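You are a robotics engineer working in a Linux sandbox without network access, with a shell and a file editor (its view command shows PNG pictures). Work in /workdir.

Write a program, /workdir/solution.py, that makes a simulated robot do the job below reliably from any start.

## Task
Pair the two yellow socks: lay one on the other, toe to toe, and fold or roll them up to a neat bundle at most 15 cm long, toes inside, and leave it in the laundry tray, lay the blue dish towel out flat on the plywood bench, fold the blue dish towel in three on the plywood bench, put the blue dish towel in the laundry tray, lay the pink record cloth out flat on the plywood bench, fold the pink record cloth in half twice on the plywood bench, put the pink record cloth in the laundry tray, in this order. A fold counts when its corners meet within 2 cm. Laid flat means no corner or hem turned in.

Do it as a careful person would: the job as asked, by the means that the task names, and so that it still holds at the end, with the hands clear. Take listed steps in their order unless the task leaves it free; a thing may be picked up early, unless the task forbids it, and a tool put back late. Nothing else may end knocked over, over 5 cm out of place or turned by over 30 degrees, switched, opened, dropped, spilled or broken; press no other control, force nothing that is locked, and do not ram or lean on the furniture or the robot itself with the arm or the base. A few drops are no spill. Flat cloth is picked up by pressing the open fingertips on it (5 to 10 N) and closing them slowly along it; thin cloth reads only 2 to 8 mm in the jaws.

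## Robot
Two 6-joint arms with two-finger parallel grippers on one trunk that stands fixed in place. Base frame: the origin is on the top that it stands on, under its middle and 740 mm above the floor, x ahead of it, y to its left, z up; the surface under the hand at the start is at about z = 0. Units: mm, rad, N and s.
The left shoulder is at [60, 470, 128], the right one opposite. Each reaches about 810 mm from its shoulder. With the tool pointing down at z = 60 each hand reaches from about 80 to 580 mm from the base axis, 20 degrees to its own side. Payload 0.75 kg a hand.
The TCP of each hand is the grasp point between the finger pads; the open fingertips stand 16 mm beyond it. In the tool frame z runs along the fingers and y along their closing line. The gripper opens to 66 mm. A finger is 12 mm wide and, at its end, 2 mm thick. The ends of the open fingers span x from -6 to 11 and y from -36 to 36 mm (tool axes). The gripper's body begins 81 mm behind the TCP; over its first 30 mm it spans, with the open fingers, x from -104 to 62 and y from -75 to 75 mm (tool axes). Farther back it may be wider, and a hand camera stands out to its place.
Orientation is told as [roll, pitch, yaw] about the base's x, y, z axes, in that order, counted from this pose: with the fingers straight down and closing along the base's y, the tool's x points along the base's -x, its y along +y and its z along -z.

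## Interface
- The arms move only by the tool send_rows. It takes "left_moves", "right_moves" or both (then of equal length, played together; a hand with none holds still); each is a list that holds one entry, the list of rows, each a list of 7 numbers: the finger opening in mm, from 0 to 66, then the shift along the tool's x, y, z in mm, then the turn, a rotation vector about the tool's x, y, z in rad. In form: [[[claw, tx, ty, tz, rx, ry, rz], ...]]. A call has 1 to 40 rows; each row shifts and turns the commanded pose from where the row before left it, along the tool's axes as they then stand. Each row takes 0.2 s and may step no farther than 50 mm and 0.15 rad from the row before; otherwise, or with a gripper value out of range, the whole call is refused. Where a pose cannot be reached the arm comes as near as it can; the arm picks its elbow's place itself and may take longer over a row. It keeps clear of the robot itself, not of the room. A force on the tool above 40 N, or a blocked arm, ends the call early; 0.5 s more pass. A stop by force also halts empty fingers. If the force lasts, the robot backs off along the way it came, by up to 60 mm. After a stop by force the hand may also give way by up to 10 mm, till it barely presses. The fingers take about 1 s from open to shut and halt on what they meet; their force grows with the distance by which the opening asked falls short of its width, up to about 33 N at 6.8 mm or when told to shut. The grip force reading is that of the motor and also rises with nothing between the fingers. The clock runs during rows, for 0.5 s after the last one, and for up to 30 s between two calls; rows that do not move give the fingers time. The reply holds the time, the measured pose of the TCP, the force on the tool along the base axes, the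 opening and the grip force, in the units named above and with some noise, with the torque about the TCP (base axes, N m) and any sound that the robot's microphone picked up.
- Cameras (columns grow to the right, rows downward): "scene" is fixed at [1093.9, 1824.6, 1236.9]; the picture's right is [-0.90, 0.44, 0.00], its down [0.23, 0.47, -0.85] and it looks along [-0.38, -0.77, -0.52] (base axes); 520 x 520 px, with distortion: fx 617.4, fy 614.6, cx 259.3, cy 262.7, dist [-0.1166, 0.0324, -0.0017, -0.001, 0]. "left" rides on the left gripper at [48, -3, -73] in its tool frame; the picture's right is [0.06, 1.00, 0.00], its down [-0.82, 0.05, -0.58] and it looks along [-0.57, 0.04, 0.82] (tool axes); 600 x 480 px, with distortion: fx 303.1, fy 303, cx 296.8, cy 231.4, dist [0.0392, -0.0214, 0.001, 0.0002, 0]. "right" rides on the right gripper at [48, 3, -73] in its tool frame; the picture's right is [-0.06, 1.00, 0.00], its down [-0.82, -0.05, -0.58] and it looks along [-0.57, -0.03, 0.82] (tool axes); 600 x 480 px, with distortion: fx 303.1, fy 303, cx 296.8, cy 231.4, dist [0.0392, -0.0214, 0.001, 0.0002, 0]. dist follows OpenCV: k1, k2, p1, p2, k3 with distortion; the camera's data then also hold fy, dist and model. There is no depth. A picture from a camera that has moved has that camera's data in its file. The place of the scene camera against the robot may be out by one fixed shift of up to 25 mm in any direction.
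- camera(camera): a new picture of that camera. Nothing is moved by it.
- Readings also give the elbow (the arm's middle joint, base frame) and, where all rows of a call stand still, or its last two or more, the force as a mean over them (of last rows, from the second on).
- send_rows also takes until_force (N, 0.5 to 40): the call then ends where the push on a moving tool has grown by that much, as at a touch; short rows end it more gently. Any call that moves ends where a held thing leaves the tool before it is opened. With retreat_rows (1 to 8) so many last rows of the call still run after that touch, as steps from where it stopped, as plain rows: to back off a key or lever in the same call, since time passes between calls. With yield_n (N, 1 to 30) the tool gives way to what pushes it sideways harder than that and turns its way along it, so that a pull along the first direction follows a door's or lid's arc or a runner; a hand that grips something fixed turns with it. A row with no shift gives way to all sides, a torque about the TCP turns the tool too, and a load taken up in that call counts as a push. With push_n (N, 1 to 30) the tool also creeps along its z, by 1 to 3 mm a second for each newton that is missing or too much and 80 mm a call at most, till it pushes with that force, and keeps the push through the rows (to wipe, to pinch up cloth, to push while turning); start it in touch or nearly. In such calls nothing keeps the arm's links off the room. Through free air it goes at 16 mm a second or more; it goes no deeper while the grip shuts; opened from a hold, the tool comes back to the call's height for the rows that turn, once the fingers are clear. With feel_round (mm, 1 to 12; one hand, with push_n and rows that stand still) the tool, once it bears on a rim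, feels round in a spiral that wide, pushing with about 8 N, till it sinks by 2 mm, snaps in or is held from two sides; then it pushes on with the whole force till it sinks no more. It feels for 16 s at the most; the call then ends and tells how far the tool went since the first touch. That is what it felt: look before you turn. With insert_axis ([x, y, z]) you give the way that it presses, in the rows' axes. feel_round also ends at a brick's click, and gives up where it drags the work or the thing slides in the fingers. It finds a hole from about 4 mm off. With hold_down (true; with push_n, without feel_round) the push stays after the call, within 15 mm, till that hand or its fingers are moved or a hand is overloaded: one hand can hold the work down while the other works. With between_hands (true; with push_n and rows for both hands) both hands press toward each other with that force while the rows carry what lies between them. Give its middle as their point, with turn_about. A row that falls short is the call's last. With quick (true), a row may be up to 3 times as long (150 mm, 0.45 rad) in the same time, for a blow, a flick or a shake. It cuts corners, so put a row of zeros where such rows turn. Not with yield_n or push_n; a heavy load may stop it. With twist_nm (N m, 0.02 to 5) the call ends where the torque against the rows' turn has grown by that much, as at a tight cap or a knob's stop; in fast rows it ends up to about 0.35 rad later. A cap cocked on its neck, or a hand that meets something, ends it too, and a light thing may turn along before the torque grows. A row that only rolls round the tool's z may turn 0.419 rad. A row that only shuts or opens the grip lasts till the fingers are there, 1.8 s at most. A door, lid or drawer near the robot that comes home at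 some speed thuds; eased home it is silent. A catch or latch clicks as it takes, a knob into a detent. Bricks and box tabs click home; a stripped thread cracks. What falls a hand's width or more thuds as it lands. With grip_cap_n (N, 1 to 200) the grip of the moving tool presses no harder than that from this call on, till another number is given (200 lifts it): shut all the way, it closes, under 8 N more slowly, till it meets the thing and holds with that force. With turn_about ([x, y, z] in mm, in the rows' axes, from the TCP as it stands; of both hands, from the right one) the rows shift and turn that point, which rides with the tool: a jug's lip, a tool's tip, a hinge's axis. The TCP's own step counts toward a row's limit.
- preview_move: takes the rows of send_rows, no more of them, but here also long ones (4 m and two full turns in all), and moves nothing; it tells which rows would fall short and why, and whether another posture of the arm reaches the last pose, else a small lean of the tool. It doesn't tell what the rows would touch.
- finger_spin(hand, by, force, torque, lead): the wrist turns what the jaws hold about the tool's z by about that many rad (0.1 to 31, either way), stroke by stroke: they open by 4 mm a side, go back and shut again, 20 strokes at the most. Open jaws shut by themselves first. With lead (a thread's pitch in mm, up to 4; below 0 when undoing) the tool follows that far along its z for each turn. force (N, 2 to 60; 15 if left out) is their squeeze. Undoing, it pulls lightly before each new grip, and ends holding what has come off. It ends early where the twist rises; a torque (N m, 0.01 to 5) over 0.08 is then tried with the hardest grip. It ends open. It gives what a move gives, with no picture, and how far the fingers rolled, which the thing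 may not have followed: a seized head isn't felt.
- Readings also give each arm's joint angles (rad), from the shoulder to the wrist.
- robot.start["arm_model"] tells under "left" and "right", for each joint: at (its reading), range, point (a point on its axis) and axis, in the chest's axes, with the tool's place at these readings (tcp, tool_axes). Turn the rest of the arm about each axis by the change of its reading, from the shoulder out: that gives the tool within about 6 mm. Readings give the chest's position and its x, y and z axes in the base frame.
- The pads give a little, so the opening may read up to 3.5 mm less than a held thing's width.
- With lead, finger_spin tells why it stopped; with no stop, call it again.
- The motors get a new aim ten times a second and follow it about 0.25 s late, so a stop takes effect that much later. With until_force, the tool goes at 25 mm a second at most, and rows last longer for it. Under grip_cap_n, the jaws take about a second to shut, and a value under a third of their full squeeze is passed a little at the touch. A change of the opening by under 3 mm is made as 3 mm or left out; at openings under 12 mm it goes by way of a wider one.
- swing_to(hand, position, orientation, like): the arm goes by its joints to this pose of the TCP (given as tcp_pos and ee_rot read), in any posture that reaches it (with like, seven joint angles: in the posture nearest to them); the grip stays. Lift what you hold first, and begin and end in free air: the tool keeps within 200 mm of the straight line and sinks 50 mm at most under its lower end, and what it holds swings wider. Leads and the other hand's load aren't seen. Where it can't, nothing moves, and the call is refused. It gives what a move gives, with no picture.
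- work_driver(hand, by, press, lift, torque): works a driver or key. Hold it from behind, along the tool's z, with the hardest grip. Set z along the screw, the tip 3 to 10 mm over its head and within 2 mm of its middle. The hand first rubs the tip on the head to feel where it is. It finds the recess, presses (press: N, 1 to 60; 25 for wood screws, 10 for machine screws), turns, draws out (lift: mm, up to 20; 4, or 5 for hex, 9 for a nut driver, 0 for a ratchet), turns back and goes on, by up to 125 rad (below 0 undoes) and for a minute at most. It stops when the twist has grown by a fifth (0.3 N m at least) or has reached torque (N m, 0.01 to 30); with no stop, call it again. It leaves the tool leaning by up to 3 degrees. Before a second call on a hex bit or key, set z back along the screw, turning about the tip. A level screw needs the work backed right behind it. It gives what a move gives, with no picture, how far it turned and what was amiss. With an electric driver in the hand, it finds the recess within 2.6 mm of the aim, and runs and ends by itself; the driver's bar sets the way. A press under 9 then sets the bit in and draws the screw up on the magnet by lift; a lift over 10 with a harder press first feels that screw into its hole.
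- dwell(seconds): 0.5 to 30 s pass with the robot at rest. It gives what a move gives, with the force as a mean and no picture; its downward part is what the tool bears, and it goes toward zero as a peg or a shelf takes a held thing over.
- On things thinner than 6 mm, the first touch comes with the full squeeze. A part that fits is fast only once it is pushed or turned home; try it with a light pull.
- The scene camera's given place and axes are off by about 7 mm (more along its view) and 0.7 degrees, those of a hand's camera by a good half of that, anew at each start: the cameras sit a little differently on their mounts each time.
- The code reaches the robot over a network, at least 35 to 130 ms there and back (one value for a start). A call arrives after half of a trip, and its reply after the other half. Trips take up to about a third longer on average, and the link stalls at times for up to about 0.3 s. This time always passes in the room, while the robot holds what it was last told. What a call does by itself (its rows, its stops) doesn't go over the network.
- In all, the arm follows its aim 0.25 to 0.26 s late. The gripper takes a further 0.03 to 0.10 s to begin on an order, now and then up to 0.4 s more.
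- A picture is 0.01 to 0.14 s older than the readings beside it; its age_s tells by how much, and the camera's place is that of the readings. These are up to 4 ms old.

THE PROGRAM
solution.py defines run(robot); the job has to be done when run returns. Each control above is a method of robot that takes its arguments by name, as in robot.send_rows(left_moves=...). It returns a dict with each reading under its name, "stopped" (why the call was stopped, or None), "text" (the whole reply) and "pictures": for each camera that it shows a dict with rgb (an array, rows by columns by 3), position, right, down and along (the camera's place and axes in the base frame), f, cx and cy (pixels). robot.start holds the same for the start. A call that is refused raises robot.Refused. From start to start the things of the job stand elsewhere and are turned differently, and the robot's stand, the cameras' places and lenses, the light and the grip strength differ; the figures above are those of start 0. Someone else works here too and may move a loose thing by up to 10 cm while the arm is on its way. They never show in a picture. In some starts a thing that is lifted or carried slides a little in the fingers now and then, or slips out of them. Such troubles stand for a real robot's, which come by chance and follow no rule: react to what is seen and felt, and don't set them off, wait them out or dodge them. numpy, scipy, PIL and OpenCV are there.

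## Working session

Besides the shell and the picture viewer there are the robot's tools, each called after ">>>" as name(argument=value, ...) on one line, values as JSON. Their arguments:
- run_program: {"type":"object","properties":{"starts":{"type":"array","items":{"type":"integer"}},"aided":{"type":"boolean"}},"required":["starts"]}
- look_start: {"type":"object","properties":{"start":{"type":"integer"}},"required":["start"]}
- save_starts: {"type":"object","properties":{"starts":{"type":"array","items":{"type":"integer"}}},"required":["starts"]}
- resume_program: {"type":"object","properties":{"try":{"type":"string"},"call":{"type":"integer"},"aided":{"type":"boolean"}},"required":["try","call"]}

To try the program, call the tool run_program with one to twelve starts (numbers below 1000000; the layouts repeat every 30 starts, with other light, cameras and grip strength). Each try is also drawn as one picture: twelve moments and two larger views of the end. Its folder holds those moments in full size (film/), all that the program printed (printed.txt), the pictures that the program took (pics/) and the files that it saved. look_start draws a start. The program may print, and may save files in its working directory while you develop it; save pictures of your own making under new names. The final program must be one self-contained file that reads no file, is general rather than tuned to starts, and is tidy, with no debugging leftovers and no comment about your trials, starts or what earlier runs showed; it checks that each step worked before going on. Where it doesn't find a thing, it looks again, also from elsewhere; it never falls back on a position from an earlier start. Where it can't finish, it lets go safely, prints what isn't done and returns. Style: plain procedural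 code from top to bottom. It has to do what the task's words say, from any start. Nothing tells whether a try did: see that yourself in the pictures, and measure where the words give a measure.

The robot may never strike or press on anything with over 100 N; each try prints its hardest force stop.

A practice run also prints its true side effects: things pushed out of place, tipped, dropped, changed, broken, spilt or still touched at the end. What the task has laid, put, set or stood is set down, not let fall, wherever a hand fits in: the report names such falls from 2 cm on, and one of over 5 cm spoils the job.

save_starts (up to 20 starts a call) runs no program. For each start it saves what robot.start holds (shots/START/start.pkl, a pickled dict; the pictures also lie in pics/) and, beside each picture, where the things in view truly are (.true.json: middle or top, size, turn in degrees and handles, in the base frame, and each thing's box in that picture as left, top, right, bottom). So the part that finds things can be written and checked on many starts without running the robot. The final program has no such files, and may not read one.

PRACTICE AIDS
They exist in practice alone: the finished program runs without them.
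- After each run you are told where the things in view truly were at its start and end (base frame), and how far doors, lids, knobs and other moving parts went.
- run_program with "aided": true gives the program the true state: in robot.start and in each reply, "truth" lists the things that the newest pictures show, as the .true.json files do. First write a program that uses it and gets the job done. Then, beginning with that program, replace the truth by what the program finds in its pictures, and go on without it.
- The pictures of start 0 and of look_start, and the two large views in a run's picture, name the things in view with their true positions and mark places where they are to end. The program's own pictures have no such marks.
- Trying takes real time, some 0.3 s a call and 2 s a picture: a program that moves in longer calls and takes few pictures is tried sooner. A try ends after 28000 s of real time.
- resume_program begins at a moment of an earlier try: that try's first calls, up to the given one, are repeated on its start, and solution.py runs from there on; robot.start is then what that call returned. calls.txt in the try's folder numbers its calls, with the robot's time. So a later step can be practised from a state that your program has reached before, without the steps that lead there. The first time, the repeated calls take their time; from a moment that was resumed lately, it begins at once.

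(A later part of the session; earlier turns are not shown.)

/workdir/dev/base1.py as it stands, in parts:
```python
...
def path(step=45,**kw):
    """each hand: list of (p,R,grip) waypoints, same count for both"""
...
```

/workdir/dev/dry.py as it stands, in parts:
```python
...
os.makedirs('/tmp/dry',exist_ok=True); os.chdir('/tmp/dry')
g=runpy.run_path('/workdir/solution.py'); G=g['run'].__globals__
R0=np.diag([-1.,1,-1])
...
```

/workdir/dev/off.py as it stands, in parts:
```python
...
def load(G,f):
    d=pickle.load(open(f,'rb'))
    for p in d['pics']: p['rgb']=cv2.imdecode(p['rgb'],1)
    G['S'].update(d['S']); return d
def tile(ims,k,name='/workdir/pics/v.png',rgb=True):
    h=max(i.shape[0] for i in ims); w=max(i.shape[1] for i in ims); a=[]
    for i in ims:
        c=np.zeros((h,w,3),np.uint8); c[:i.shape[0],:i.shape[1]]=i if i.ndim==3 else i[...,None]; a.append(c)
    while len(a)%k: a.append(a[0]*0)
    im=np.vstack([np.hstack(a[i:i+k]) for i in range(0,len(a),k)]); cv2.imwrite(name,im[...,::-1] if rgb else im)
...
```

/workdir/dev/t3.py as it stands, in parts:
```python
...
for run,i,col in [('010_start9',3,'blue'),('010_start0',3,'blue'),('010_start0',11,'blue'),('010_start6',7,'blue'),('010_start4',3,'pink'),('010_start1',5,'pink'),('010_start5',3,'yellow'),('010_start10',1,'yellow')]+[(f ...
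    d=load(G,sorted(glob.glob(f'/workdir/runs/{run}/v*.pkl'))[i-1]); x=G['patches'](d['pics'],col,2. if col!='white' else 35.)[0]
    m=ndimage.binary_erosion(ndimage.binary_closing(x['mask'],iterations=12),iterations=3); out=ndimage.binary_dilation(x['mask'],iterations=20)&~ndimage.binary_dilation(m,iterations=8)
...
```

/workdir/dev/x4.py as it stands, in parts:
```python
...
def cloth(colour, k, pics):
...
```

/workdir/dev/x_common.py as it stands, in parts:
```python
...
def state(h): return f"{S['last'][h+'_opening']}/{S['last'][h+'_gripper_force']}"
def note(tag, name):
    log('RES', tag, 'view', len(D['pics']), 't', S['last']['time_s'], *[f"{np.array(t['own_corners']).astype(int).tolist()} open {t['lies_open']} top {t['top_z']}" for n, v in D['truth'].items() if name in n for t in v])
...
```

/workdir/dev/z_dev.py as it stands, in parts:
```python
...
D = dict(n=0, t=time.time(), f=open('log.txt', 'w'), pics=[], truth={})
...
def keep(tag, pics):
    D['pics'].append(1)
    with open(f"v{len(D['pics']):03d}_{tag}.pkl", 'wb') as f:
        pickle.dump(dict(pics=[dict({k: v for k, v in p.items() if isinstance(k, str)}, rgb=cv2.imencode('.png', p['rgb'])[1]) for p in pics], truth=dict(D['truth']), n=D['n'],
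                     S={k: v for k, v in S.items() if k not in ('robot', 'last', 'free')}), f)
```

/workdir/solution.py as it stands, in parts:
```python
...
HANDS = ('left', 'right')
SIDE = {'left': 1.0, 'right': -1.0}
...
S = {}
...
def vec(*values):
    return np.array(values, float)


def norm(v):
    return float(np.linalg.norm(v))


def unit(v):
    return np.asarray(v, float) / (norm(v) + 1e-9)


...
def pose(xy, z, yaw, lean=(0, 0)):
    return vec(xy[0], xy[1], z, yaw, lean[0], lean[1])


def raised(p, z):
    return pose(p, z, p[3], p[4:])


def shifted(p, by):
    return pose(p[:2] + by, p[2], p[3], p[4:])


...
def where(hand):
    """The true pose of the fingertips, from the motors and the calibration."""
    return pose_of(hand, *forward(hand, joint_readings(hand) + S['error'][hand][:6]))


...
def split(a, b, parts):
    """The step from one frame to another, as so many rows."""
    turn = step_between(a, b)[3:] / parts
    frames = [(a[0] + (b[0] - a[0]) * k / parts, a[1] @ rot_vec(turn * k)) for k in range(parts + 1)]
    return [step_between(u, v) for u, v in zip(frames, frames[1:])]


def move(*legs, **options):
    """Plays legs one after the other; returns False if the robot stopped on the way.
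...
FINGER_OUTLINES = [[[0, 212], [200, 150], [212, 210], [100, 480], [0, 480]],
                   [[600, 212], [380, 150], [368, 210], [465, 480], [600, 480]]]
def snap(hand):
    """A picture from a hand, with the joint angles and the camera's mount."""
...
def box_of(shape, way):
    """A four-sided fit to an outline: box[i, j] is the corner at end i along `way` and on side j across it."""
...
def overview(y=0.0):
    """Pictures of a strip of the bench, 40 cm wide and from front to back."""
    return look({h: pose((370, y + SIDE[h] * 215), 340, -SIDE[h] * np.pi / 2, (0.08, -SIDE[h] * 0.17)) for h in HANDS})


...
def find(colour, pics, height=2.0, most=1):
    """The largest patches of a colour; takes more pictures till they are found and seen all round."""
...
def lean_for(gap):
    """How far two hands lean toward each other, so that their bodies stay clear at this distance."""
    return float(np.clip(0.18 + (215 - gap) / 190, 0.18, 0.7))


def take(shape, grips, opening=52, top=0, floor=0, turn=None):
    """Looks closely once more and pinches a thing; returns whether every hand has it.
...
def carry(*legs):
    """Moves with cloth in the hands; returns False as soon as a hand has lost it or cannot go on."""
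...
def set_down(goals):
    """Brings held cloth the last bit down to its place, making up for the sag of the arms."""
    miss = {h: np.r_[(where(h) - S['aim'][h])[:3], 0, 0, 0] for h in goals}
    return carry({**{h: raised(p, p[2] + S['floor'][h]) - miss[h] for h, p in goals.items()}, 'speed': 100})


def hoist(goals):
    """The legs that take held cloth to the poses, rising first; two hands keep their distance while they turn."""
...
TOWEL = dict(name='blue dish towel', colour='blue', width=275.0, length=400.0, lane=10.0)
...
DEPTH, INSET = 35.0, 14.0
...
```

View /workdir/pics/v.png

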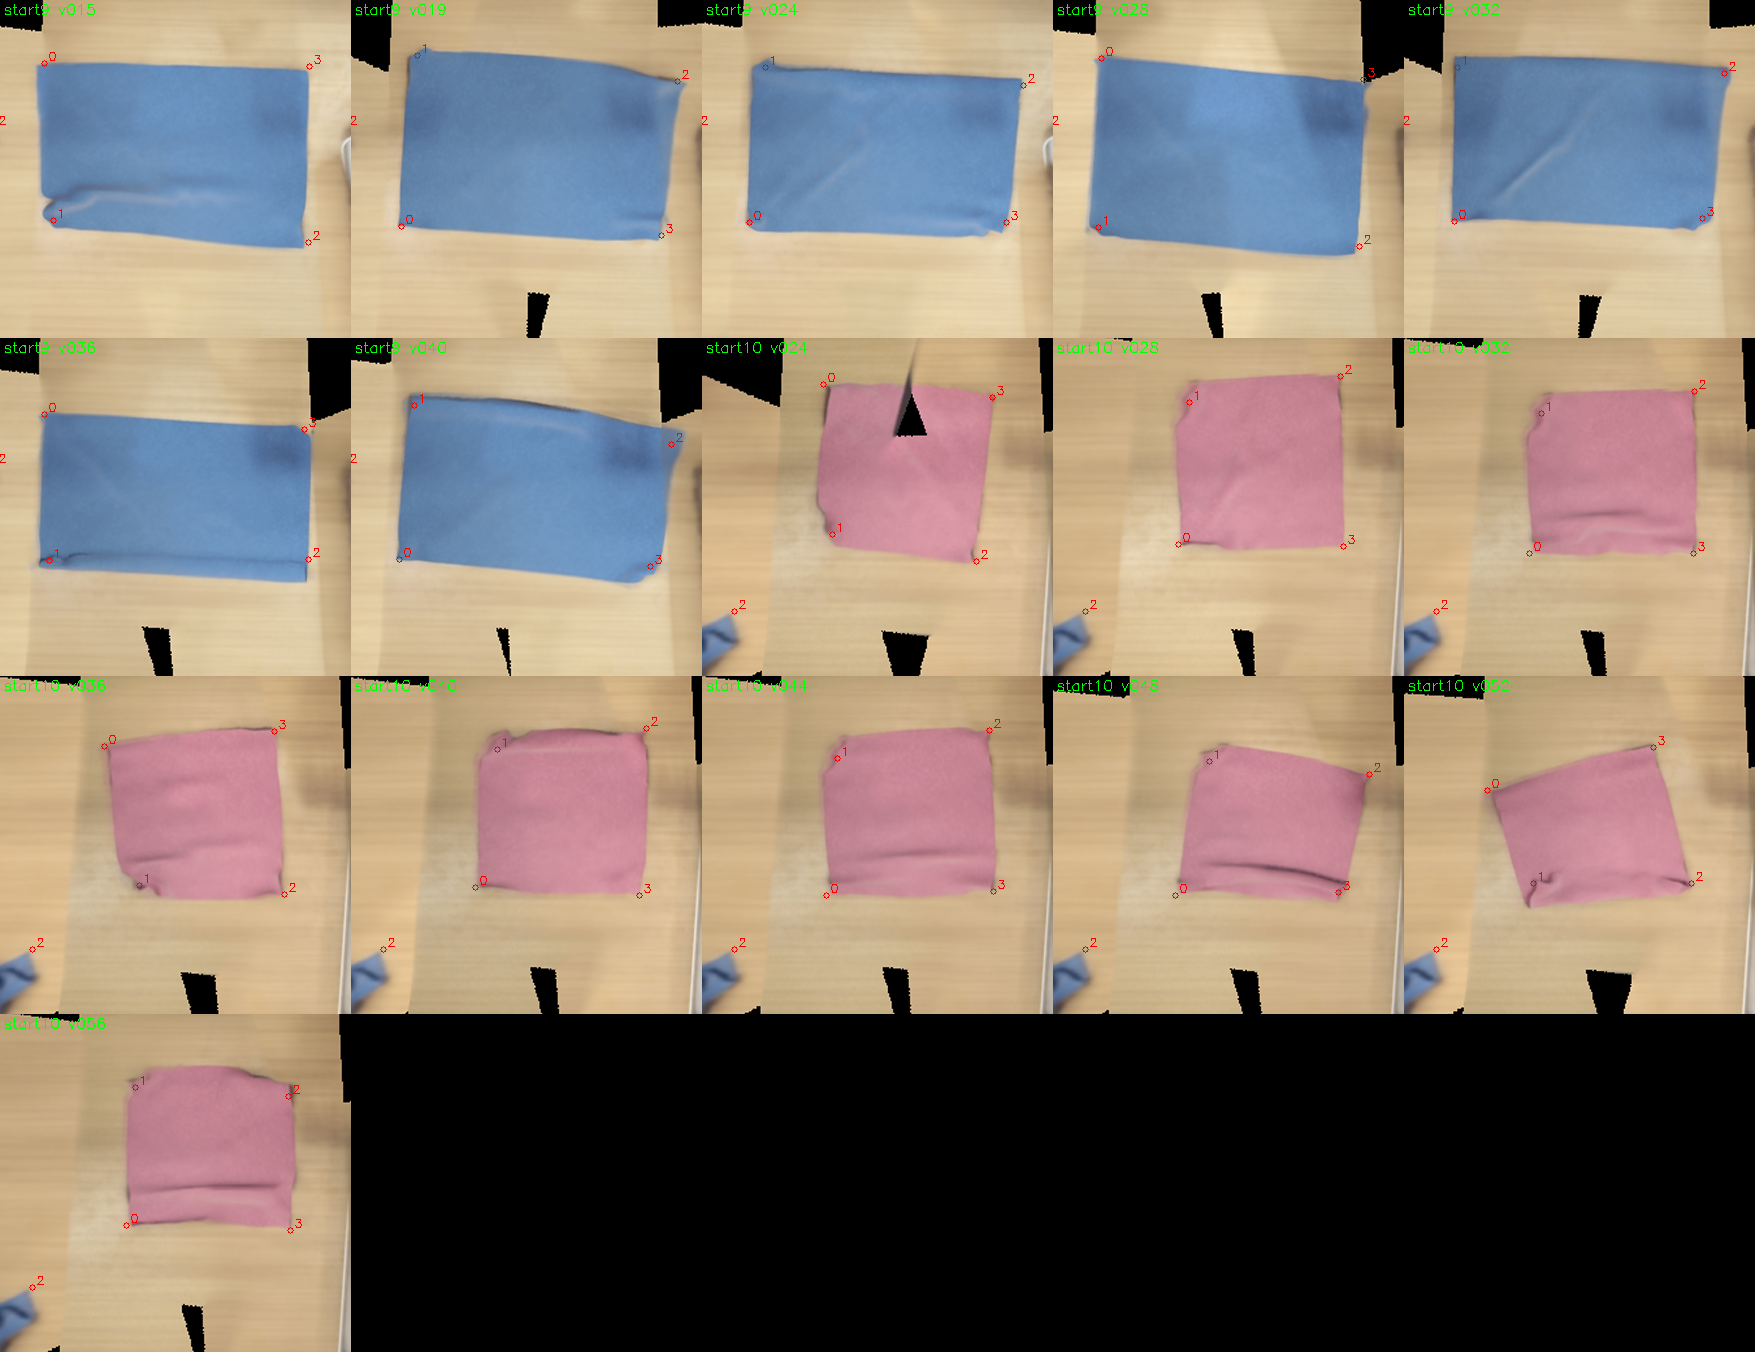

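```bash
cd /workdir && grep -h "RES fl\|RES fold\|RES in" runs/013_start4/log.txt | cut -c1-300; grep -h "RES flatten" runs/013_start7/log.txt | cut -c1-200; for s in 2 5 8; do grep RES runs/013_start$s/log.txt | grep -v "RES tray" | cut -c1-420; done
```

```text
RES flatten 0 share 0.33 view 2 t 42.5 [[418, -360, 1], [374, -311, 1], [328, -147, 1], [316, -234, 29]] open 0.32 top 41.0
RES flatten 1 share 0.47 view 6 t 63.6 [[158, -24, 3], [357, -24, 23], [428, -187, 16], [308, -3, 4]] open 0.44 top 28.0
RES flatten 2 share 0.77 view 10 t 84.0 [[225, 214, 4], [222, -35, 11], [408, -42, 31], [374, 180, 5]] open 0.69 top 32.0
RES flatten 3 share 1.11 view 14 t 103.3 [[422, 188, 16], [425, -58, 9], [170, -69, 15], [167, 186, 1]] open 0.99 top 20.0
RES flat? [260.97 267.48] [266.45 258.26] 11.8 1.113
RES flatten 4 share 1.12 view 18 t 122.2 [[170, 192, 1], [173, -58, 6], [433, -74, 1], [427, 182, 14]] open 0.98 top 15.0
RES flat? [258.92 265.82] [263.03 266.81] 11.6 1.119
RES flatten 5 share 1.05 view 22 t 141.5 [[418, 189, 19], [428, -62, 3], [197, -77, 1], [200, 184, 1]] open 0.92 top 19.0
RES flat? [244. 244.] [266. 266.] 10.6 1.048
RES flatten 6 share 0.98 view 26 t 160.8 [[196, 191, 1], [219, -62, 16], [412, -63, 7], [402, 184, 9]] open 0.87 top 16.0
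RES flat? [225.55 230.67] [269.09 261.33] 10.9 0.979
RES flatten 7 share 1.03 view 30 t 179.5 [[420, 183, 17], [428, -63, 2], [200, -85, 1], [200, 168, 1]] open 0.91 top 17.0
RES flat? [246.81 243.52] [266.3  260.24] 10.2 1.034
RES flatten 8 share 0.98 view 34 t 198.5 [[213, 208, 1], [213, -47, 16], [404, -66, 2], [419, 179, 7]] open 0.87 top 16.0
RES flat? [229.47 230.09] [266.61 262.72] 11.5 0.983
RES flatten 9 share 1.05 view 38 t 217.8 [[424, 191, 17], [428, -63, 3], [197, -72, 1], [200, 183, 1]] open 0.92 top 17.0
RES flat? [245.88 243.11] [265.32 268.52] 10.0 1.049
RES fold [[432.0, 191.0], [432.0, -78.0], [189.0, 187.0], [186.0, -78.0]] {'left': array([-173.1 ,   -2.29]), 'right': array([-175.88,    0.  ])}
RES flip {'left': array([ 1., -2.,  7.]), 'right': array([ 3.,  2., 10.])}
RES folded True sides [[119.0, 107.0], [264.0, 270.0]] box [[194.0, -72.0], [194.0, 192.0], [313.0, -72.0], [301.0, 198.0]] off [[-5, -2], [18, 14], [7, 3], [20, -10]] view 42 t 235.6 [[189, 190, 14], [212, -58, 21], [201, -69, 1], [214, 182, 2]] open 0.45 top 21.0
RES fold [[194.0, 192.0], [301.0, 198.0], [194.0, -72.0], [313.0, -72.0]] {'left': array([   4.43, -196.96])}
RES flip {'left': array([ 2., -1., -1.])}
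RES folded True sides [[128.0, 128.0], [127.0, 132.0]] box [[186.0, -71.0], [186.0, 56.0], [314.0, -81.0], [314.0, 50.0]] off [[7, 1], [20, 4], [11, 5], [47, 26]] view 46 t 253.3 [[193, -70, 17], [206, -67, 10], [197, -66, 1], [233, -45, 15]] open 0.25 top 27.0
RES flatten 0 share 0.33 view 2 t 45.4 [[409, -364, 1], [386, -307, 1], [420, -170, 1], [344, -284, 41]] open 0.31 top 50.0
RES flatten 1 share 0.31 view 5 t 70.4 [[416, -50, 2], [350, -39, 1], [374, 216, 1], [384, 36, 27]] open 0.3 top 40.0
RES flatten 2 share 0.32 view 8 t 92.2 [[399, -73, 1], [332, -34, 5], [371, 221, 4], [405, 56, 20]] open 0.31 top 38.0
RES flatten 3 share 0.70 view 12 t 120.1 [[213, -11, 1], [444, -58, 7], [429, 163, 27], [360, 198, 1]] open 0.63 top 32.0
RES flatten 4 share 1.08 view 16 t 146.6 [[423, -71, 17], [176, -64, 3], [177, 191, 12], [425, 182, 15]] open 0.95 top 17.0
RES flatten 5 share 1.06 view 20 t 166.2 [[223, -84, 1], [432, -67, 6], [425, 182, 14], [174, 166, 1]] open 0.93 top 18.0
RES flatten 6 share 0.93 view 24 t 191.3 [[399, -69, 2], [205, -78, 13], [198, 173, 1], [383, 184, 5]] open 0.83 top 17.0
RES flatten 7 share 0.88 view 28 t 212.1 [[395, -72, 5], [212, -58, 10], [221, 196, 1], [412, 180, 3]] open 0.78 top 17.0
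RES flatten 8 share 1.05 view 32 t 237.1 [[214, -80, 1], [429, -69, 7], [423, 181, 17], [179, 171, 1]] open 0.92 top 19.0
RES flatten 9 share 0.93 view 36 t 262.6 [[393, -74, 3], [190, -80, 10], [202, 178, 1], [384, 186, 3]] open 0.83 top 17.0
RES flatten 10 share 0.94 view 40 t 283.1 [[224, -72, 1], [417, -55, 24], [394, 180, 11], [200, 185, 2]] open 0.83 top 24.0
RES flatten 11 share 0.97 view 44 t 308.9 [[395, -69, 4], [198, -72, 15], [174, 182, 1], [388, 190, 5]] open 0.87 top 17.0
RES flatten 12 share 0.95 view 48 t 330.5 [[209, -92, 1], [408, -58, 27], [387, 179, 5], [174, 166, 1]] open 0.84 top 27.0
RES 2 {'sweep': 1, 'wipe': 0, 'tilt': 0, 'open': 26, 'heel': 100, 'bench': 0}
RES pinch 60 dt=3.2 {'right': 'err=[ 1. -1.] z=3 F=15.7 -> 1.9/12.3 off=[-1. -4.]'}
RES base {'left': (array([583.79, 223.44]), array([ 0.17, -0.99])), 'right': (array([ 480.09, -110.13]), array([0.71, 0.7 ]))} [608.79  33.37] [ 0.95 -0.3 ] right area 29172.0 view 5 t 27.3 [[477, -115, 6], [652, 10, 2], [621, 232, 3], [547, 217, 6]] open 1.0 top 10.0 [[177, 242, 8], [259, 167, 1], [287, 208, 2], [260, 151, 13]] open 0.38 top 43.0
RES pinch 58 dt=3.0 {'left': 'err=[-1. -0.] z=2 F=8.5 -> 3.8/7.3 off=[1. 4.]', 'right': 'err=[ 1. -1.] z=3 F=9.7 -> 2.9/8.0 off=[-0. -1.]'}
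RES second chord 0 area 9160.0 26792.0 view 8 t 42.3 [[332, -184, 13], [460, -48, 3], [354, 144, 2], [312, 113, 7]] open 0.98 top 21.0 [[177, 242, 8], [259, 167, 1], [287, 208, 2], [260, 151, 13]] open 0.38 top 43.0
RES pinch 60 dt=3.1 {'left': 'err=[0. 2.] z=3 F=17.9 -> 2.9/7.0 off=[-0.  5.]'}
RES second chord 337 area 26376.0 26780.0 view 13 t 63.9 [[332, -184, 13], [460, -48, 3], [354, 144, 2], [312, 113, 7]] open 0.98 top 21.0 [[246, -56, 10], [108, 87, 1], [177, 281, 10], [228, 271, 10]] open 0.97 top 23.0
RES pinch 58 dt=3.0 {'left': 'err=[0. 1.] z=2 F=13.5 -> 3.8/11.9 off=[1. 4.]', 'right': 'err=[ 1. -0.] z=2 F=14.7 -> 3.8/8.6 off=[ 0. -7.]'}
RES paired area 25724.0 goals {'left': (array([334.37, 128.42]), array([ 0.51, -0.86])), 'right': (array([ 335.41, -195.86]), array([0.48, 0.88]))} view 17 t 81.8 [[326, -184, 13], [454, -50, 2], [352, 146, 2], [306, 113, 9]] open 0.98 top 21.0 [[344, -175, 24], [444, -41, 10], [330, 90, 18], [372, 124, 16]] open 0.68 top 37.0
RES pinch 64 dt=3.2 {'right': 'err=[ 0. -0.] z=4 F=11.8 -> 4.5/32.6 off=[-1. -5.]'}
RES flip {'right': array([ 2., -1.,  4.])}
RES foot folded sides [[117.0, 252.0], [21.0, 279.0]] box [[362.0, -46.0], [365.0, -67.0], [479.0, -64.0], [350.0, 185.0]] off [[2, 106], [-30, 12], [3, -38], [-44, -72]] view 20 t 97.0 [[364, 60, 43], [449, -52, 1], [353, 147, 2], [306, 113, 9]] open 0.58 top 49.0 [[377, 75, 40], [440, -46, 5], [329, 91, 15], [370, 125, 15]] open 0.45 top 44.0
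RES pinch 66 dt=3.2 {'left': 'err=[ 1. -1.] z=11 F=13.9 -> 4.5/4.6 off=[ 0. -0.]'}
RES in tray sides [[189.0, 140.0], [192.0, 143.0]] box [[258.0, 474.0], [409.0, 593.0], [442.0, 521.0], [546.0, 618.0]] off [[21, 20], [-78, -9], [-3, -47], [-35, -17]] view 26 t 121.6 [[463, 541, 16], [364, 512, 5], [543, 571, 7], [511, 601, 36]] open 0.53 top 51.0 [[398, 152, 3], [533, 156, 15], [377, 190, 10], [348, 154, 7]] open 0.45 top 50.0
RES pinch 66 dt=3.1 {'left': 'err=[-1. -1.] z=8 F=9.0 -> 3.5/33.1 off=[-3. -2.]'}
RES flip {'left': array([ 2., -1.,  5.])}
RES bundle sides [[439.0, 67.0], [422.0, 63.0]] box [[18.0, 451.0], [419.0, 580.0], [452.0, 515.0], [485.0, 569.0]] off [[14, 25], [-45, -7], [59, 3], [26, 32]] view 30 t 137.4 [[466, 540, 10], [407, 508, 8], [544, 572, 8], [511, 601, 30]] open 0.44 top 47.0 [[398, 152, 3], [533, 156, 15], [377, 190, 10], [348, 154, 7]] open 0.45 top 50.0
RES 5 {'sweep': 1, 'wipe': 25, 'tilt': 0, 'open': 26, 'heel': 100, 'bench': 1}
RES pinch 60 dt=3.1 {'right': 'err=[3. 0.] z=3 F=16.4 -> 2.7/21.7 off=[-0. -4.]'}
RES base {'left': (array([428.15, 186.16]), array([ 0.72, -0.69])), 'right': (array([ 536.43, -149.8 ]), array([0.16, 0.99]))} [560.29  45.09] [0.95 0.31] left area 29532.0 view 5 t 27.4 [[427, 178, 6], [602, 54, 2], [572, -168, 3], [498, -154, 6]] open 1.0 top 10.0 [[78, 221, 8], [160, 144, 1], [188, 186, 2], [160, 129, 13]] open 0.37 top 43.0
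RES pinch 58 dt=3.2 {'left': 'err=[ 2. -1.] z=5 F=14.2 -> 3.0/6.4 off=[-0.  2.]', 'right': 'err=[-1. -0.] z=1 F=11.9 -> 4.6/7.2 off=[-2. -5.]'}
RES second chord 0 area 8968.0 24388.0 view 9 t 45.0 [[336, 165, 13], [445, 10, 2], [340, -159, 2], [302, -129, 6]] open 0.93 top 28.0 [[78, 221, 8], [160, 144, 1], [188, 186, 2], [160, 129, 13]] open 0.37 top 43.0
RES pinch 60 dt=3.2 {'left': 'err=[ 1. -2.] z=7 F=26.0 -> 3.0/4.8 off=[0. 5.]'}
RES second chord 339 area 24624.0 24012.0 view 14 t 66.3 [[336, 165, 13], [445, 10, 2], [340, -159, 2], [302, -129, 6]] open 0.93 top 28.0 [[241, -62, 10], [108, 78, 1], [170, 271, 11], [218, 261, 4]] open 0.92 top 22.0
RES pinch 60 dt=3.2 {'left': 'err=[1. 1.] z=7 F=14.2 -> 3.4/3.6 off=[2. 7.]'}
RES second chord 343 area 22848.0 23852.0 view 20 t 90.0 [[336, 165, 13], [445, 10, 2], [340, -159, 2], [302, -129, 6]] open 0.93 top 28.0 [[169, 272, 16], [221, 89, 7], [116, -69, 7], [171, -49, 5]] open 0.85 top 24.0
RES pinch 58 dt=3.1 {'left': 'err=[-0.  1.] z=4 F=14.3 -> 2.7/6.1 off=[0. 5.]', 'right': 'err=[ 2. -3.] z=1 F=13.9 -> 3.0/2.5 off=[ 1. -6.]'}
RES paired area 29428.0 goals {'left': (array([344.44, 175.8 ]), array([ 0.4 , -0.92])), 'right': (array([ 339.08, -141.49]), array([0.38, 0.92]))} view 24 t 108.1 [[329, 165, 13], [433, 11, 1], [331, -165, 3], [294, -142, 3]] open 0.94 top 22.0 [[335, 151, 15], [469, 17, 22], [330, -119, 15], [378, -139, 9]] open 0.7 top 29.0
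RES pinch 64 dt=3.2 {'left': 'err=[ 2. -1.] z=6 F=15.9 -> 4.2/22.0 off=[-1.  4.]'}
RES flip {'left': array([3., 0., 6.])}
RES foot folded sides [[108.0, 142.0], [187.0, 149.0]] box [[317.0, -135.0], [352.0, 48.0], [413.0, -85.0], [494.0, 40.0]] off [[-62, 11], [-62, -27], [15, -30], [-23, -7]] view 27 t 123.7 [[351, -74, 20], [432, 13, 1], [332, -165, 4], [294, -142, 3]] open 0.58 top 29.0 [[352, -78, 12], [477, 14, 6], [331, -118, 16], [380, -139, 9]] open 0.53 top 29.0
RES pinch 66 dt=3.1 {'left': 'err=[ 2. -2.] z=11 F=15.1 -> 8.0/21.7 off=[3. 1.]'}
RES flip {'left': array([ 3.,  2., -6.])}
RES bench bundle sides [[98.0, 104.0], [180.0, 81.0]] box [[400.0, -165.0], [281.0, -29.0], [455.0, -83.0], [384.0, -43.0]] off [[-35, -43], [14, -49], [-71, 0], [-108, 24]] view 32 t 141.5 [[349, -86, 15], [398, -92, 47], [329, -165, 2], [292, -141, 3]] open 0.37 top 48.0 [[353, -85, 7], [418, -145, 14], [333, -124, 19], [379, -152, 2]] open 0.33 top 39.0
RES pinch 66 dt=3.2 {'left': 'err=[ 3. -4.] z=18 F=16.1 -> 10.3/20.3 off=[4. 4.]'}
RES in tray sides [[247.0, 10.0], [112.0, 345.0]] box [[484.0, 496.0], [528.0, 599.0], [575.0, 267.0], [531.0, 609.0]] off [[60, -13], [42, 30], [76, -68], [12, -92]] view 36 t 161.3 [[544, 483, 9], [526, 526, 52], [560, 428, 6], [496, 404, 14]] open 0.35 top 61.0 [[528, 481, 15], [542, 580, 5], [531, 502, 5], [511, 529, 5]] open 0.33 top 54.0
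RES 8 {'sweep': 0, 'wipe': 0, 'tilt': 0, 'open': 50, 'heel': 70, 'bench': 0}
RES pinch 60 dt=9.0 {'right': 'err=[1. 1.] z=3 F=13.5 -> 3.4/7.4 off=[-5. -0.]'}
RES base {'left': (array([567.63, 237.99]), array([ 0.27, -0.96])), 'right': (array([ 494.35, -108.61]), array([0.64, 0.76]))} [611.4  43.7] [ 0.98 -0.21] right area 29652.0 view 5 t 33.3 [[493, -112, 6], [656, 29, 2], [605, 247, 3], [533, 225, 6]] open 1.0 top 10.0 [[169, 176, 7], [277, 142, 1], [284, 192, 2], [284, 128, 13]] open 0.39 top 43.0
RES pinch 58 dt=9.6 {'left': 'err=[ 1. -0.] z=4 F=12.2 -> 3.1/20.4 off=[-3. -5.]', 'right': 'err=[-1.  2.] z=5 F=8.1 -> 2.6/8.8 off=[-4.  1.]'}
RES second chord 0 area 9860.0 23988.0 view 9 t 57.2 [[340, -192, 16], [446, -44, 2], [347, 146, 5], [301, 107, 9]] open 0.9 top 20.0 [[169, 176, 7], [277, 142, 1], [284, 192, 2], [284, 128, 13]] open 0.39 top 43.0
RES pinch 60 dt=9.0 {'left': 'err=[-0. -0.] z=6 F=12.3 -> 2.6/14.3 off=[-2.  3.]'}
RES second chord 340 area 25148.0 24236.0 view 13 t 82.2 [[340, -192, 16], [446, -44, 2], [347, 146, 5], [301, 107, 9]] open 0.9 top 20.0 [[282, -47, 10], [136, 76, 1], [172, 267, 11], [212, 279, 7]] open 0.93 top 21.0
RES pinch 58 dt=5.0 {'left': 'err=[0. 0.] z=2 F=17.7 -> 2.9/32.9 off=[-0.  1.]', 'right': 'err=[0. 1.] z=2 F=10.5 -> 2.9/22.9 off=[-6. -0.]'}
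RES paired area 23368.0 goals {'left': (array([328.12, 130.11]), array([ 0.48, -0.88])), 'right': (array([ 334.38, -215.24]), array([0.43, 0.9 ]))} view 17 t 103.6 [[338, -194, 13], [446, -44, 2], [347, 146, 5], [300, 107, 9]] open 0.91 top 18.0 [[351, -190, 20], [394, -50, 5], [317, 92, 23], [368, 115, 9]] open 0.54 top 32.0
RES pinch 64 dt=4.4 {'right': 'err=[-1.  0.] z=3 F=8.0 -> 4.7/32.9 off=[-4. -1.]'}
RES flip {'right': array([ 0., -0.,  5.])}
RES foot folded sides [[301.0, 71.0], [396.0, 120.0]] box [[410.0, -294.0], [323.0, 92.0], [414.0, 7.0], [386.0, 125.0]] off [[42, -10], [16, -80], [-28, 5], [-20, 5]] view 20 t 121.1 [[365, 82, 36], [430, -73, 7], [358, 130, 5], [303, 97, 10]] open 0.52 top 42.0 [[365, 97, 27], [381, -55, 22], [317, 79, 17], [374, 97, 5]] open 0.34 top 38.0
```

```bash
cd /workdir && python3 dev/mos.py sock 1.5 box=60,-260,560,320 013_start2:8,13,17,20 013_start5:9,14,20,24,27,32 013_start8:9,13,17,20
```

```text
(no output)
```

View /workdir/pics/v.png

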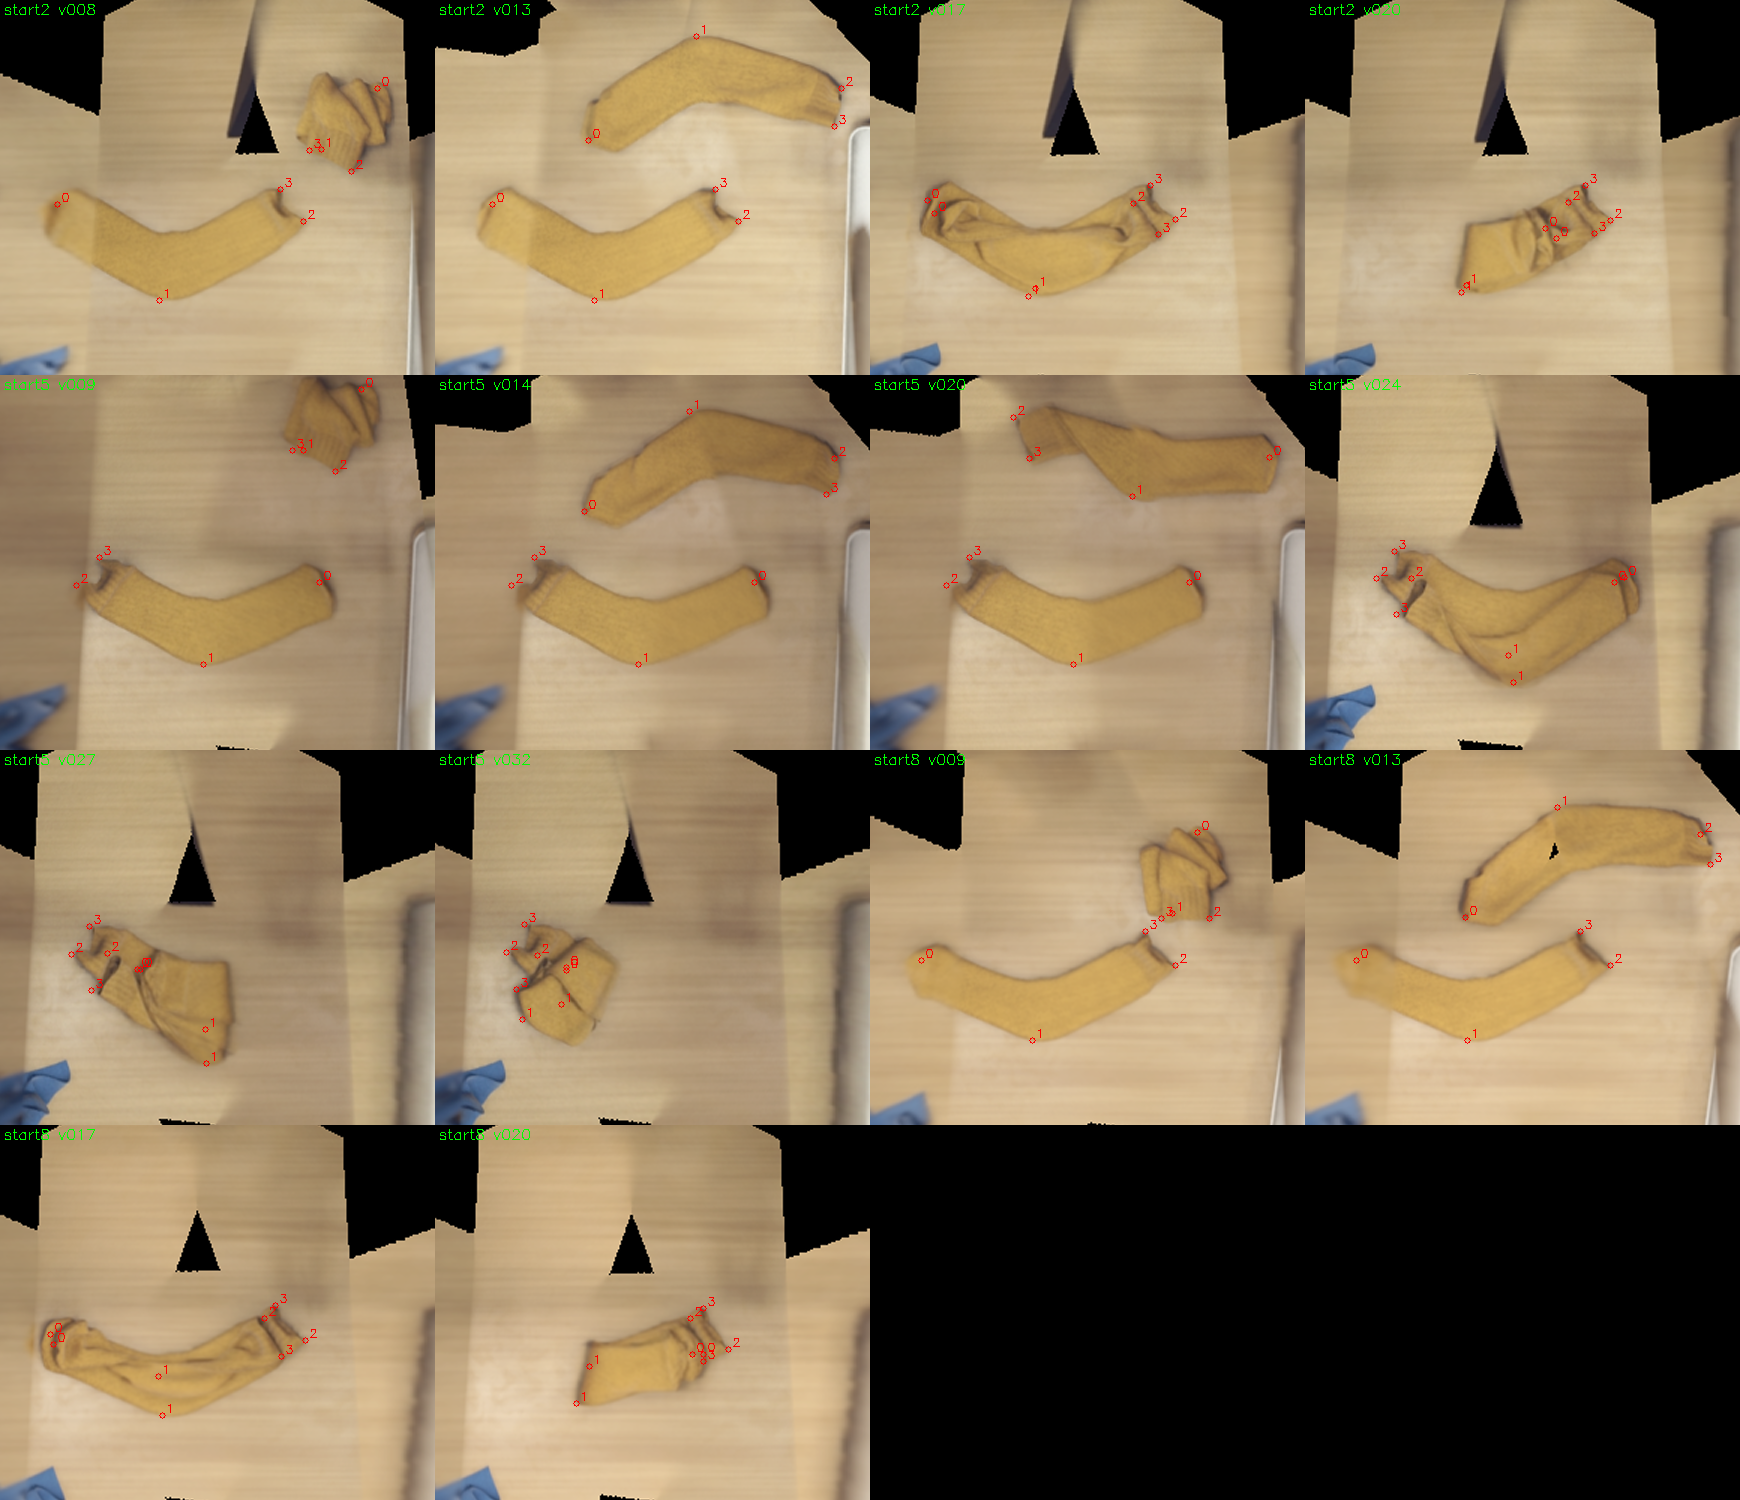

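```bash
cd /workdir && cat dev/off.py dev/mont.py; head -5 runs/013_start4/calls.txt; grep -n "flatten 3" -B3 runs/013_start4/log.txt | cut -c1-150; sed -n '105,125p' runs/013_start4/calls.txt | cut -c1-150; ls runs/013_start4 | head -20; ls runs/013_start4/pics | head
```

```text
"""offline helpers: load the parts and saved pictures"""
import pickle,glob,cv2,numpy as np,os
def parts(*names):
    G={'trace_move':lambda*a:0,'trace_snap':lambda*a:0,'log':print,'show':lambda*a,**k:0}
    for n in names: exec(compile(open(f'/workdir/dev/{n}.py').read(),n,'exec'),G)
    return G
def load(G,f):
    d=pickle.load(open(f,'rb'))
    for p in d['pics']: p['rgb']=cv2.imdecode(p['rgb'],1)
    G['S'].update(d['S']); return d
def tile(ims,k,name='/workdir/pics/v.png',rgb=True):
    h=max(i.shape[0] for i in ims); w=max(i.shape[1] for i in ims); a=[]
    for i in ims:
        c=np.zeros((h,w,3),np.uint8); c[:i.shape[0],:i.shape[1]]=i if i.ndim==3 else i[...,None]; a.append(c)
    while len(a)%k: a.append(a[0]*0)
    im=np.vstack([np.hstack(a[i:i+k]) for i in range(0,len(a),k)]); cv2.imwrite(name,im[...,::-1] if rgb else im)
def mosaic(G,pics,z=2.):
    t=0;w=0
    for p in pics:
        rgb,wt=G['warped'](p,z); t=t+rgb*wt[...,None]; w=w+wt
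    return np.ascontiguousarray(np.clip(t/(w[...,None]+1e-12),0,255).astype(np.uint8))
def px(G,p,k=1): 
    q=((np.asarray(p)[...,:2]-G['ORIGIN'])/G['CELL']+0.5)*k-0.5; return np.round(q[...,::-1]).astype(np.int32)
def free(G):
    f=np.full((480,600),255,np.uint8)
    for o in G['FINGER_OUTLINES']: cv2.fillPoly(f,[np.array(o)],0)
    G['S']['free']=dict(left=f,right=f)
import sys,glob,cv2,numpy as np
d=sys.argv[1]; lo=int(sys.argv[2]) if len(sys.argv)>2 else 1; hi=int(sys.argv[3]) if len(sys.argv)>3 else 9999
sc=float(sys.argv[4]) if len(sys.argv)>4 else 0.8
fs=[f for f in sorted(glob.glob(d+'/pics/*.png')) if lo<=int(f.split('/')[-1].split('_')[0])<=hi]
a=[]
for f in fs:
    im=cv2.imread(f); c=np.zeros((480,600,3),np.uint8); im=im[:480]; c[:,:im.shape[1]]=im
    cv2.putText(c,f.split('/')[-1][:-4],(5,470),0,0.9,(0,255,0),2); a.append(cv2.resize(c,None,fx=sc,fy=sc,interpolation=cv2.INTER_AREA))
k=min(len(a),int(1900//(600*sc)))
while len(a)%k: a.append(a[0]*0)
cv2.imwrite('pics/v.png',np.vstack([np.hstack(a[i:i+k]) for i in range(0,len(a),k)]))
1 1.2 s send_rows
2 1.3 s camera
3 1.4 s camera
4 2.6 s send_rows
5 2.7 s camera
96-[77] cam right
97-[78] rows=5 t=103.3 real=706  | l [171. 102. 313.] [-1.29  0.01  0.02] lag[ 1.  1. -6.] Fz=-6.3 op=66.1/0.0 | r [ 271. -438.  261.] [0.31 0.   0.  
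98-[79] cam left
99:RES flatten 3 share 1.11 view 14 t 103.3 [[422, 188, 16], [425, -58, 9], [170, -69, 15], [167, 186, 1]] open 0.99 top 20.0
105 139.5 s send_rows
106 139.6 s camera
107 139.7 s camera
108 141.5 s send_rows
109 141.6 s camera
110 143.5 s send_rows
111 143.6 s camera
112 143.7 s camera
113 145.1 s send_rows
114 145.9 s send_rows
115 147.2 s send_rows
116 150.4 s send_rows
117 154.4 s send_rows
118 155.2 s send_rows
119 157.3 s send_rows
120 158.9 s send_rows
121 159.0 s camera
122 159.1 s camera
123 160.8 s send_rows
124 160.9 s camera
125 162.8 s send_rows
calls.txt
film
film.png
log.txt
pics
printed.txt
solution.py
v001_survey.pkl
v002_find.pkl
v003_look.pkl
v004_look.pkl
v005_look.pkl
v006_find.pkl
v007_look.pkl
v008_look.pkl
v009_look.pkl
v010_find.pkl
v011_look.pkl
v012_look.pkl
v013_look.pkl
000_left.json
000_left.png
000_right.json
000_right.png
000_scene.json
000_scene.png
002_left.json
002_left.png
003_right.json
003_right.png
```

```bash
cd /workdir && grep -n "flatten 4" -B2 runs/013_start0/log.txt | cut -c1-100
cat > dev/build.py <<'E'
import sys,pickle,numpy as np,glob,os,json,base64
parts=[a for a in sys.argv[1:] if '=' not in a]
opt=dict(a.split('=') for a in sys.argv[1:] if '=' in a)
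src=''.join(open(f'/workdir/dev/{p}.py').read() for p in parts)
src+='\nREF='+open('/workdir/dev/ref.json').read()+'\n'
if 'state' in opt:
    run,v=opt['state'].split(':'); f=sorted(glob.glob(f'/workdir/runs/{run}/v*.pkl'))[int(v)-1 if int(v)>0 else int(v)]
    d=pickle.load(open(f,'rb')); src+='STATE='+repr(base64.b64encode(pickle.dumps((d['S'],d['truth']))))+'\n'; print('resume at call',d['n']+d.get('n0',0))
open('/workdir/solution.py','w').write(src)
E
sed -i "s/truth=dict(D\['truth'\]), n=D\['n'\],/truth=dict(D['truth']), n=D['n'], n0=D.get('n0', 0),/" dev/z_dev.py
cat >> dev/x_common.py <<'E'
def restore(robot, n0):
    import base64
    old, D['truth'] = pickle.loads(base64.b64decode(STATE)); D['n0'] = n0
    S.clear(); S.update(old); S.update(robot=robot, last=robot.start)
    f = np.full((480, 600), 255, np.uint8)
    for o in FINGER_OUTLINES: cv2.fillPoly(f, [np.array(o)], 0)
    S['free'] = dict(left=f, right=f)
def peek(tag, hands=HANDS):
    for h in hands:
        D['k'] = D.get('k', 0) + 1
        im = np.ascontiguousarray(snap(h)['rgb'][60:330, 130:460, ::-1])
        cv2.putText(im, f"{tag} {h[0]} {state(h)} z{where(h)[2]:.0f}", (3, 14), 0, 0.5, (0, 0, 255), 1); cv2.imwrite(f"p{D['k']:03d}.png", im)
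E
cat > dev/pk.py <<'E'
import sys,glob; sys.path.insert(0,'/workdir/dev')
from off import *
fs=sorted(glob.glob(f'/workdir/runs/{sys.argv[1]}/p[0-9]*.png')); k=int(sys.argv[2])
if len(sys.argv)>3: fs=eval('fs['+sys.argv[3]+']')
s=min(1,1900/330/k)
tile([cv2.resize(cv2.imread(f),None,fx=s,fy=s,interpolation=cv2.INTER_AREA) for f in fs],k,rgb=False)
E
cat > dev/r1.py <<'E'
def trial(cloth, shape, depth, opening, far, release):
    box = box_of(shape, vec(-1 if far else 1, 0)); grips = {}
    for hand in HANDS:
        edges = box[:, np.argmax(SIDE[hand] * box[0, :, 1])]; inward = unit(edges[1] - edges[0])
        grips[hand] = edges[0] + INSET * unit(box[0].mean(0) - edges[0]) + depth * inward, inward
    if not take(shape, grips, opening, turn=0): return
    peek('pinch', ['left'])
    gap = norm((S['aim']['left'] - S['aim']['right'])[:2]) + 3; hang = cloth['length'] - depth; run = vec(min(hang + 35, 390), 0)
    places = {h: pose((150 + run[0], 10 + SIDE[h] * gap / 2), 5, -SIDE[h] * np.pi / 2, (0, -SIDE[h] * lean_for(gap))) for h in HANDS}
    def stage(share, z): return {h: raised(shifted(p, (share - 1) * run), p[2] + z) for h, p in places.items()}
    carry(*hoist(stage(0, hang + 35)), {'rows': 2}); peek('hang', ['left'])
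    carry(stage(0.24, 0.93 * hang), stage(0.57, 0.6 * hang), stage(1 - 35 / norm(run), min(48, 0.4 * hang)), stage(1 - 10 / norm(run), 18)); set_down(places)
    peek('down', ['left'])
    release()
def step(dx=0, dz=0, op=None, speed=100):
    leg = {h: S['aim'][h] + vec(dx, 0, dz, 0, 0, 0) for h in HANDS}
    if op is not None: leg['grip'] = {h: op for h in HANDS}
    move({**leg, 'speed': speed}); peek(f'{dx},{dz},{op}', ['left'])
def main(robot):
    restore(robot, 0)
    for k, (depth, opening, far, release) in enumerate([
            (35, 52, 0, lambda: (step(op=26), step(30), step(0, 60))),
            (20, 36, 0, lambda: (step(op=26), step(30), step(0, 60))),
            (35, 52, 0, lambda: (step(op=8), step(25, 15), step(25, 45))),
            (20, 36, 1, lambda: (step(op=26), step(0, 20), step(0, 40)))]):
        shape = find('blue', overview(10))[0]; note(f'before {k}', 'blue')
        trial(TOWEL, shape, depth, opening, far, release)
    find('blue', overview(10)); note('end', 'blue')
E
python3 dev/build.py a_arm b_cam d_see c_hand e_cloth f_sock z_dev x_common r1 state=013_start0:20
```

```text
130-[103] rows=5 t=152.3 real=1171  | l [167.  60. 318.] [-1.32  0.03 -0.04] lag[-4.  1. -2.] Fz=-8.
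131-[104] cam left
132:RES flatten 4 share 1.04 view 20 t 152.3 [[165, -158, 1], [172, 105, 1], [561, 143, 1], [564, -1
resume at call 104
```

>>> resume_program(try="013_start0", call=104, aided=true)

```text
start 0: the program ran to its end; ended at 255 s after 111 calls; force stops 0; side effects: none; picture: runs/014_start0/film.png
truly, at the start (base frame, mm): wash tray top [488.0, 440.0, 4.0], turned 85.0 degrees; yellow sock middle [526.0, 7.0, 3.0], its own corners (two of the hem, then the upper outer ends) [[625.0, -149.0, 7.0], [449.0, -27.0, 2.0], [474.0, 195.0, 3.0], [548.0, 182.0, 6.0]], the middle of its top edge [546.0, -15.0, 3.0], 100% lying open; yellow sock middle [224.0, 130.0, 14.0], its own corners (two of the hem, then the upper outer ends) [[176.0, 158.0, 8.0], [275.0, 104.0, 1.0], [292.0, 151.0, 2.0], [279.0, 89.0, 13.0]], the middle of its top edge [192.0, 120.0, 22.0], 37% lying open; blue dish towel middle [578.0, -303.0, 24.0], its own corners [[550.0, -447.0, 1.0], [510.0, -336.0, 1.0], [518.0, -180.0, 1.0], [544.0, -315.0, 45.0]], 21% lying open; plywood bench top [310.0, 50.0, 0.0], turned 90.0 degrees; pink record cloth middle [371.0, -283.0, 16.0], its own corners [[416.0, -369.0, 1.0], [390.0, -295.0, 1.0], [405.0, -178.0, 1.0], [388.0, -298.0, 36.0]], 28% lying open; laundry tray middle [488.0, 440.0, 18.0], turned 85.0 degrees
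truly, at the end (base frame, mm): wash tray top [488.0, 440.0, 4.0], turned 85.0 degrees; yellow sock middle [572.0, 501.0, 17.0], its own corners (two of the hem, then the upper outer ends) [[634.0, 480.0, 7.0], [571.0, 488.0, 16.0], [514.0, 529.0, 6.0], [555.0, 524.0, 6.0]], the middle of its top edge [605.0, 526.0, 23.0], 39% lying open; yellow sock middle [579.0, 532.0, 37.0], its own corners (two of the hem, then the upper outer ends) [[531.0, 515.0, 36.0], [613.0, 549.0, 9.0], [578.0, 548.0, 13.0], [621.0, 571.0, 6.0]], the middle of its top edge [570.0, 507.0, 36.0], 29% lying open; blue dish towel middle [376.0, 10.0, 1.0], its own corners [[519.0, -131.0, 6.0], [522.0, 143.0, 6.0], [207.0, 152.0, 1.0], [204.0, -126.0, 1.0]], 89% lying open; plywood bench top [310.0, 50.0, 0.0], turned 90.0 degrees; pink record cloth middle [327.0, -378.0, 13.0], its own corners [[342.0, -492.0, 1.0], [343.0, -402.0, 1.0], [358.0, -253.0, 1.0], [379.0, -379.0, 9.0]], 33% lying open; laundry tray middle [488.0, 440.0, 18.0], turned 85.0 degrees
```

```bash
cd /workdir; d=$(ls -t runs | head -1); echo $d; grep RES runs/$d/log.txt | cut -c1-220; tail -3 runs/$d/log.txt | cut -c1-200; python3 dev/pk.py $d 6
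```

```text
014_start0
RES before 0 view 4 t 157.4 [[165, -158, 1], [172, 105, 1], [561, 143, 1], [564, -122, 21]] open 0.98 top 21.0
RES pinch 52 dt=3.2 {'left': 'err=[2. 1.] z=5 F=11.2 -> 2.2/33.0 off=[-1.  5.]', 'right': 'err=[2. 0.] z=2 F=18.0 -> 2.2/32.3 off=[ 0. -3.]'}
RES before 1 view 9 t 181.3 [[572, -128, 12], [561, 146, 19], [188, 154, 1], [195, -123, 1]] open 0.97 top 19.0
RES pinch 36 dt=3.1 {'left': 'err=[0. 2.] z=4 F=7.1 -> 2.2/33.1 off=[-1.  5.]', 'right': 'err=[2. 2.] z=3 F=16.0 -> 1.8/32.6 off=[-0. -6.]'}
RES before 2 view 14 t 205.3 [[170, -132, 1], [164, 147, 1], [571, 149, 17], [569, -122, 17]] open 0.99 top 18.0
RES pinch 52 dt=3.2 {'left': 'err=[2. 0.] z=4 F=11.0 -> 2.2/32.9 off=[-2.  3.]', 'right': 'err=[ 2. -2.] z=2 F=11.3 -> 2.2/32.8 off=[-1. -5.]'}
RES before 3 view 19 t 229.6 [[619, -134, 10], [610, 139, 19], [246, 151, 1], [246, -127, 1]] open 0.94 top 19.0
RES pinch 36 dt=3.4 {'left': 'err=[-0. -0.] z=5 F=9.1 -> 1.6/33.3 off=[-1.  2.]', 'right': 'err=[ 1. -1.] z=4 F=10.8 -> 1.6/33.2 off=[-0. -3.]'}
RES end view 24 t 254.8 [[519, -131, 6], [522, 143, 6], [207, 152, 1], [204, -126, 1]] open 0.89 top 10.0
[110] rows=6 t=254.8 real=1006  | l [269. 444. 261.] [-0.3 -0.   0. ] lag[-1.  4.  0.] Fz=4.0 op=66.0/0.0 | r [ 474. -126.  300.] [0.7  0.27 0.21] lag[-2. -2. -1.] Fz=-6.0 op=66.0/0.1
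[111] cam right
RES end view 24 t 254.8 [[519, -131, 6], [522, 143, 6], [207, 152, 1], [204, -126, 1]] open 0.89 top 10.0
```

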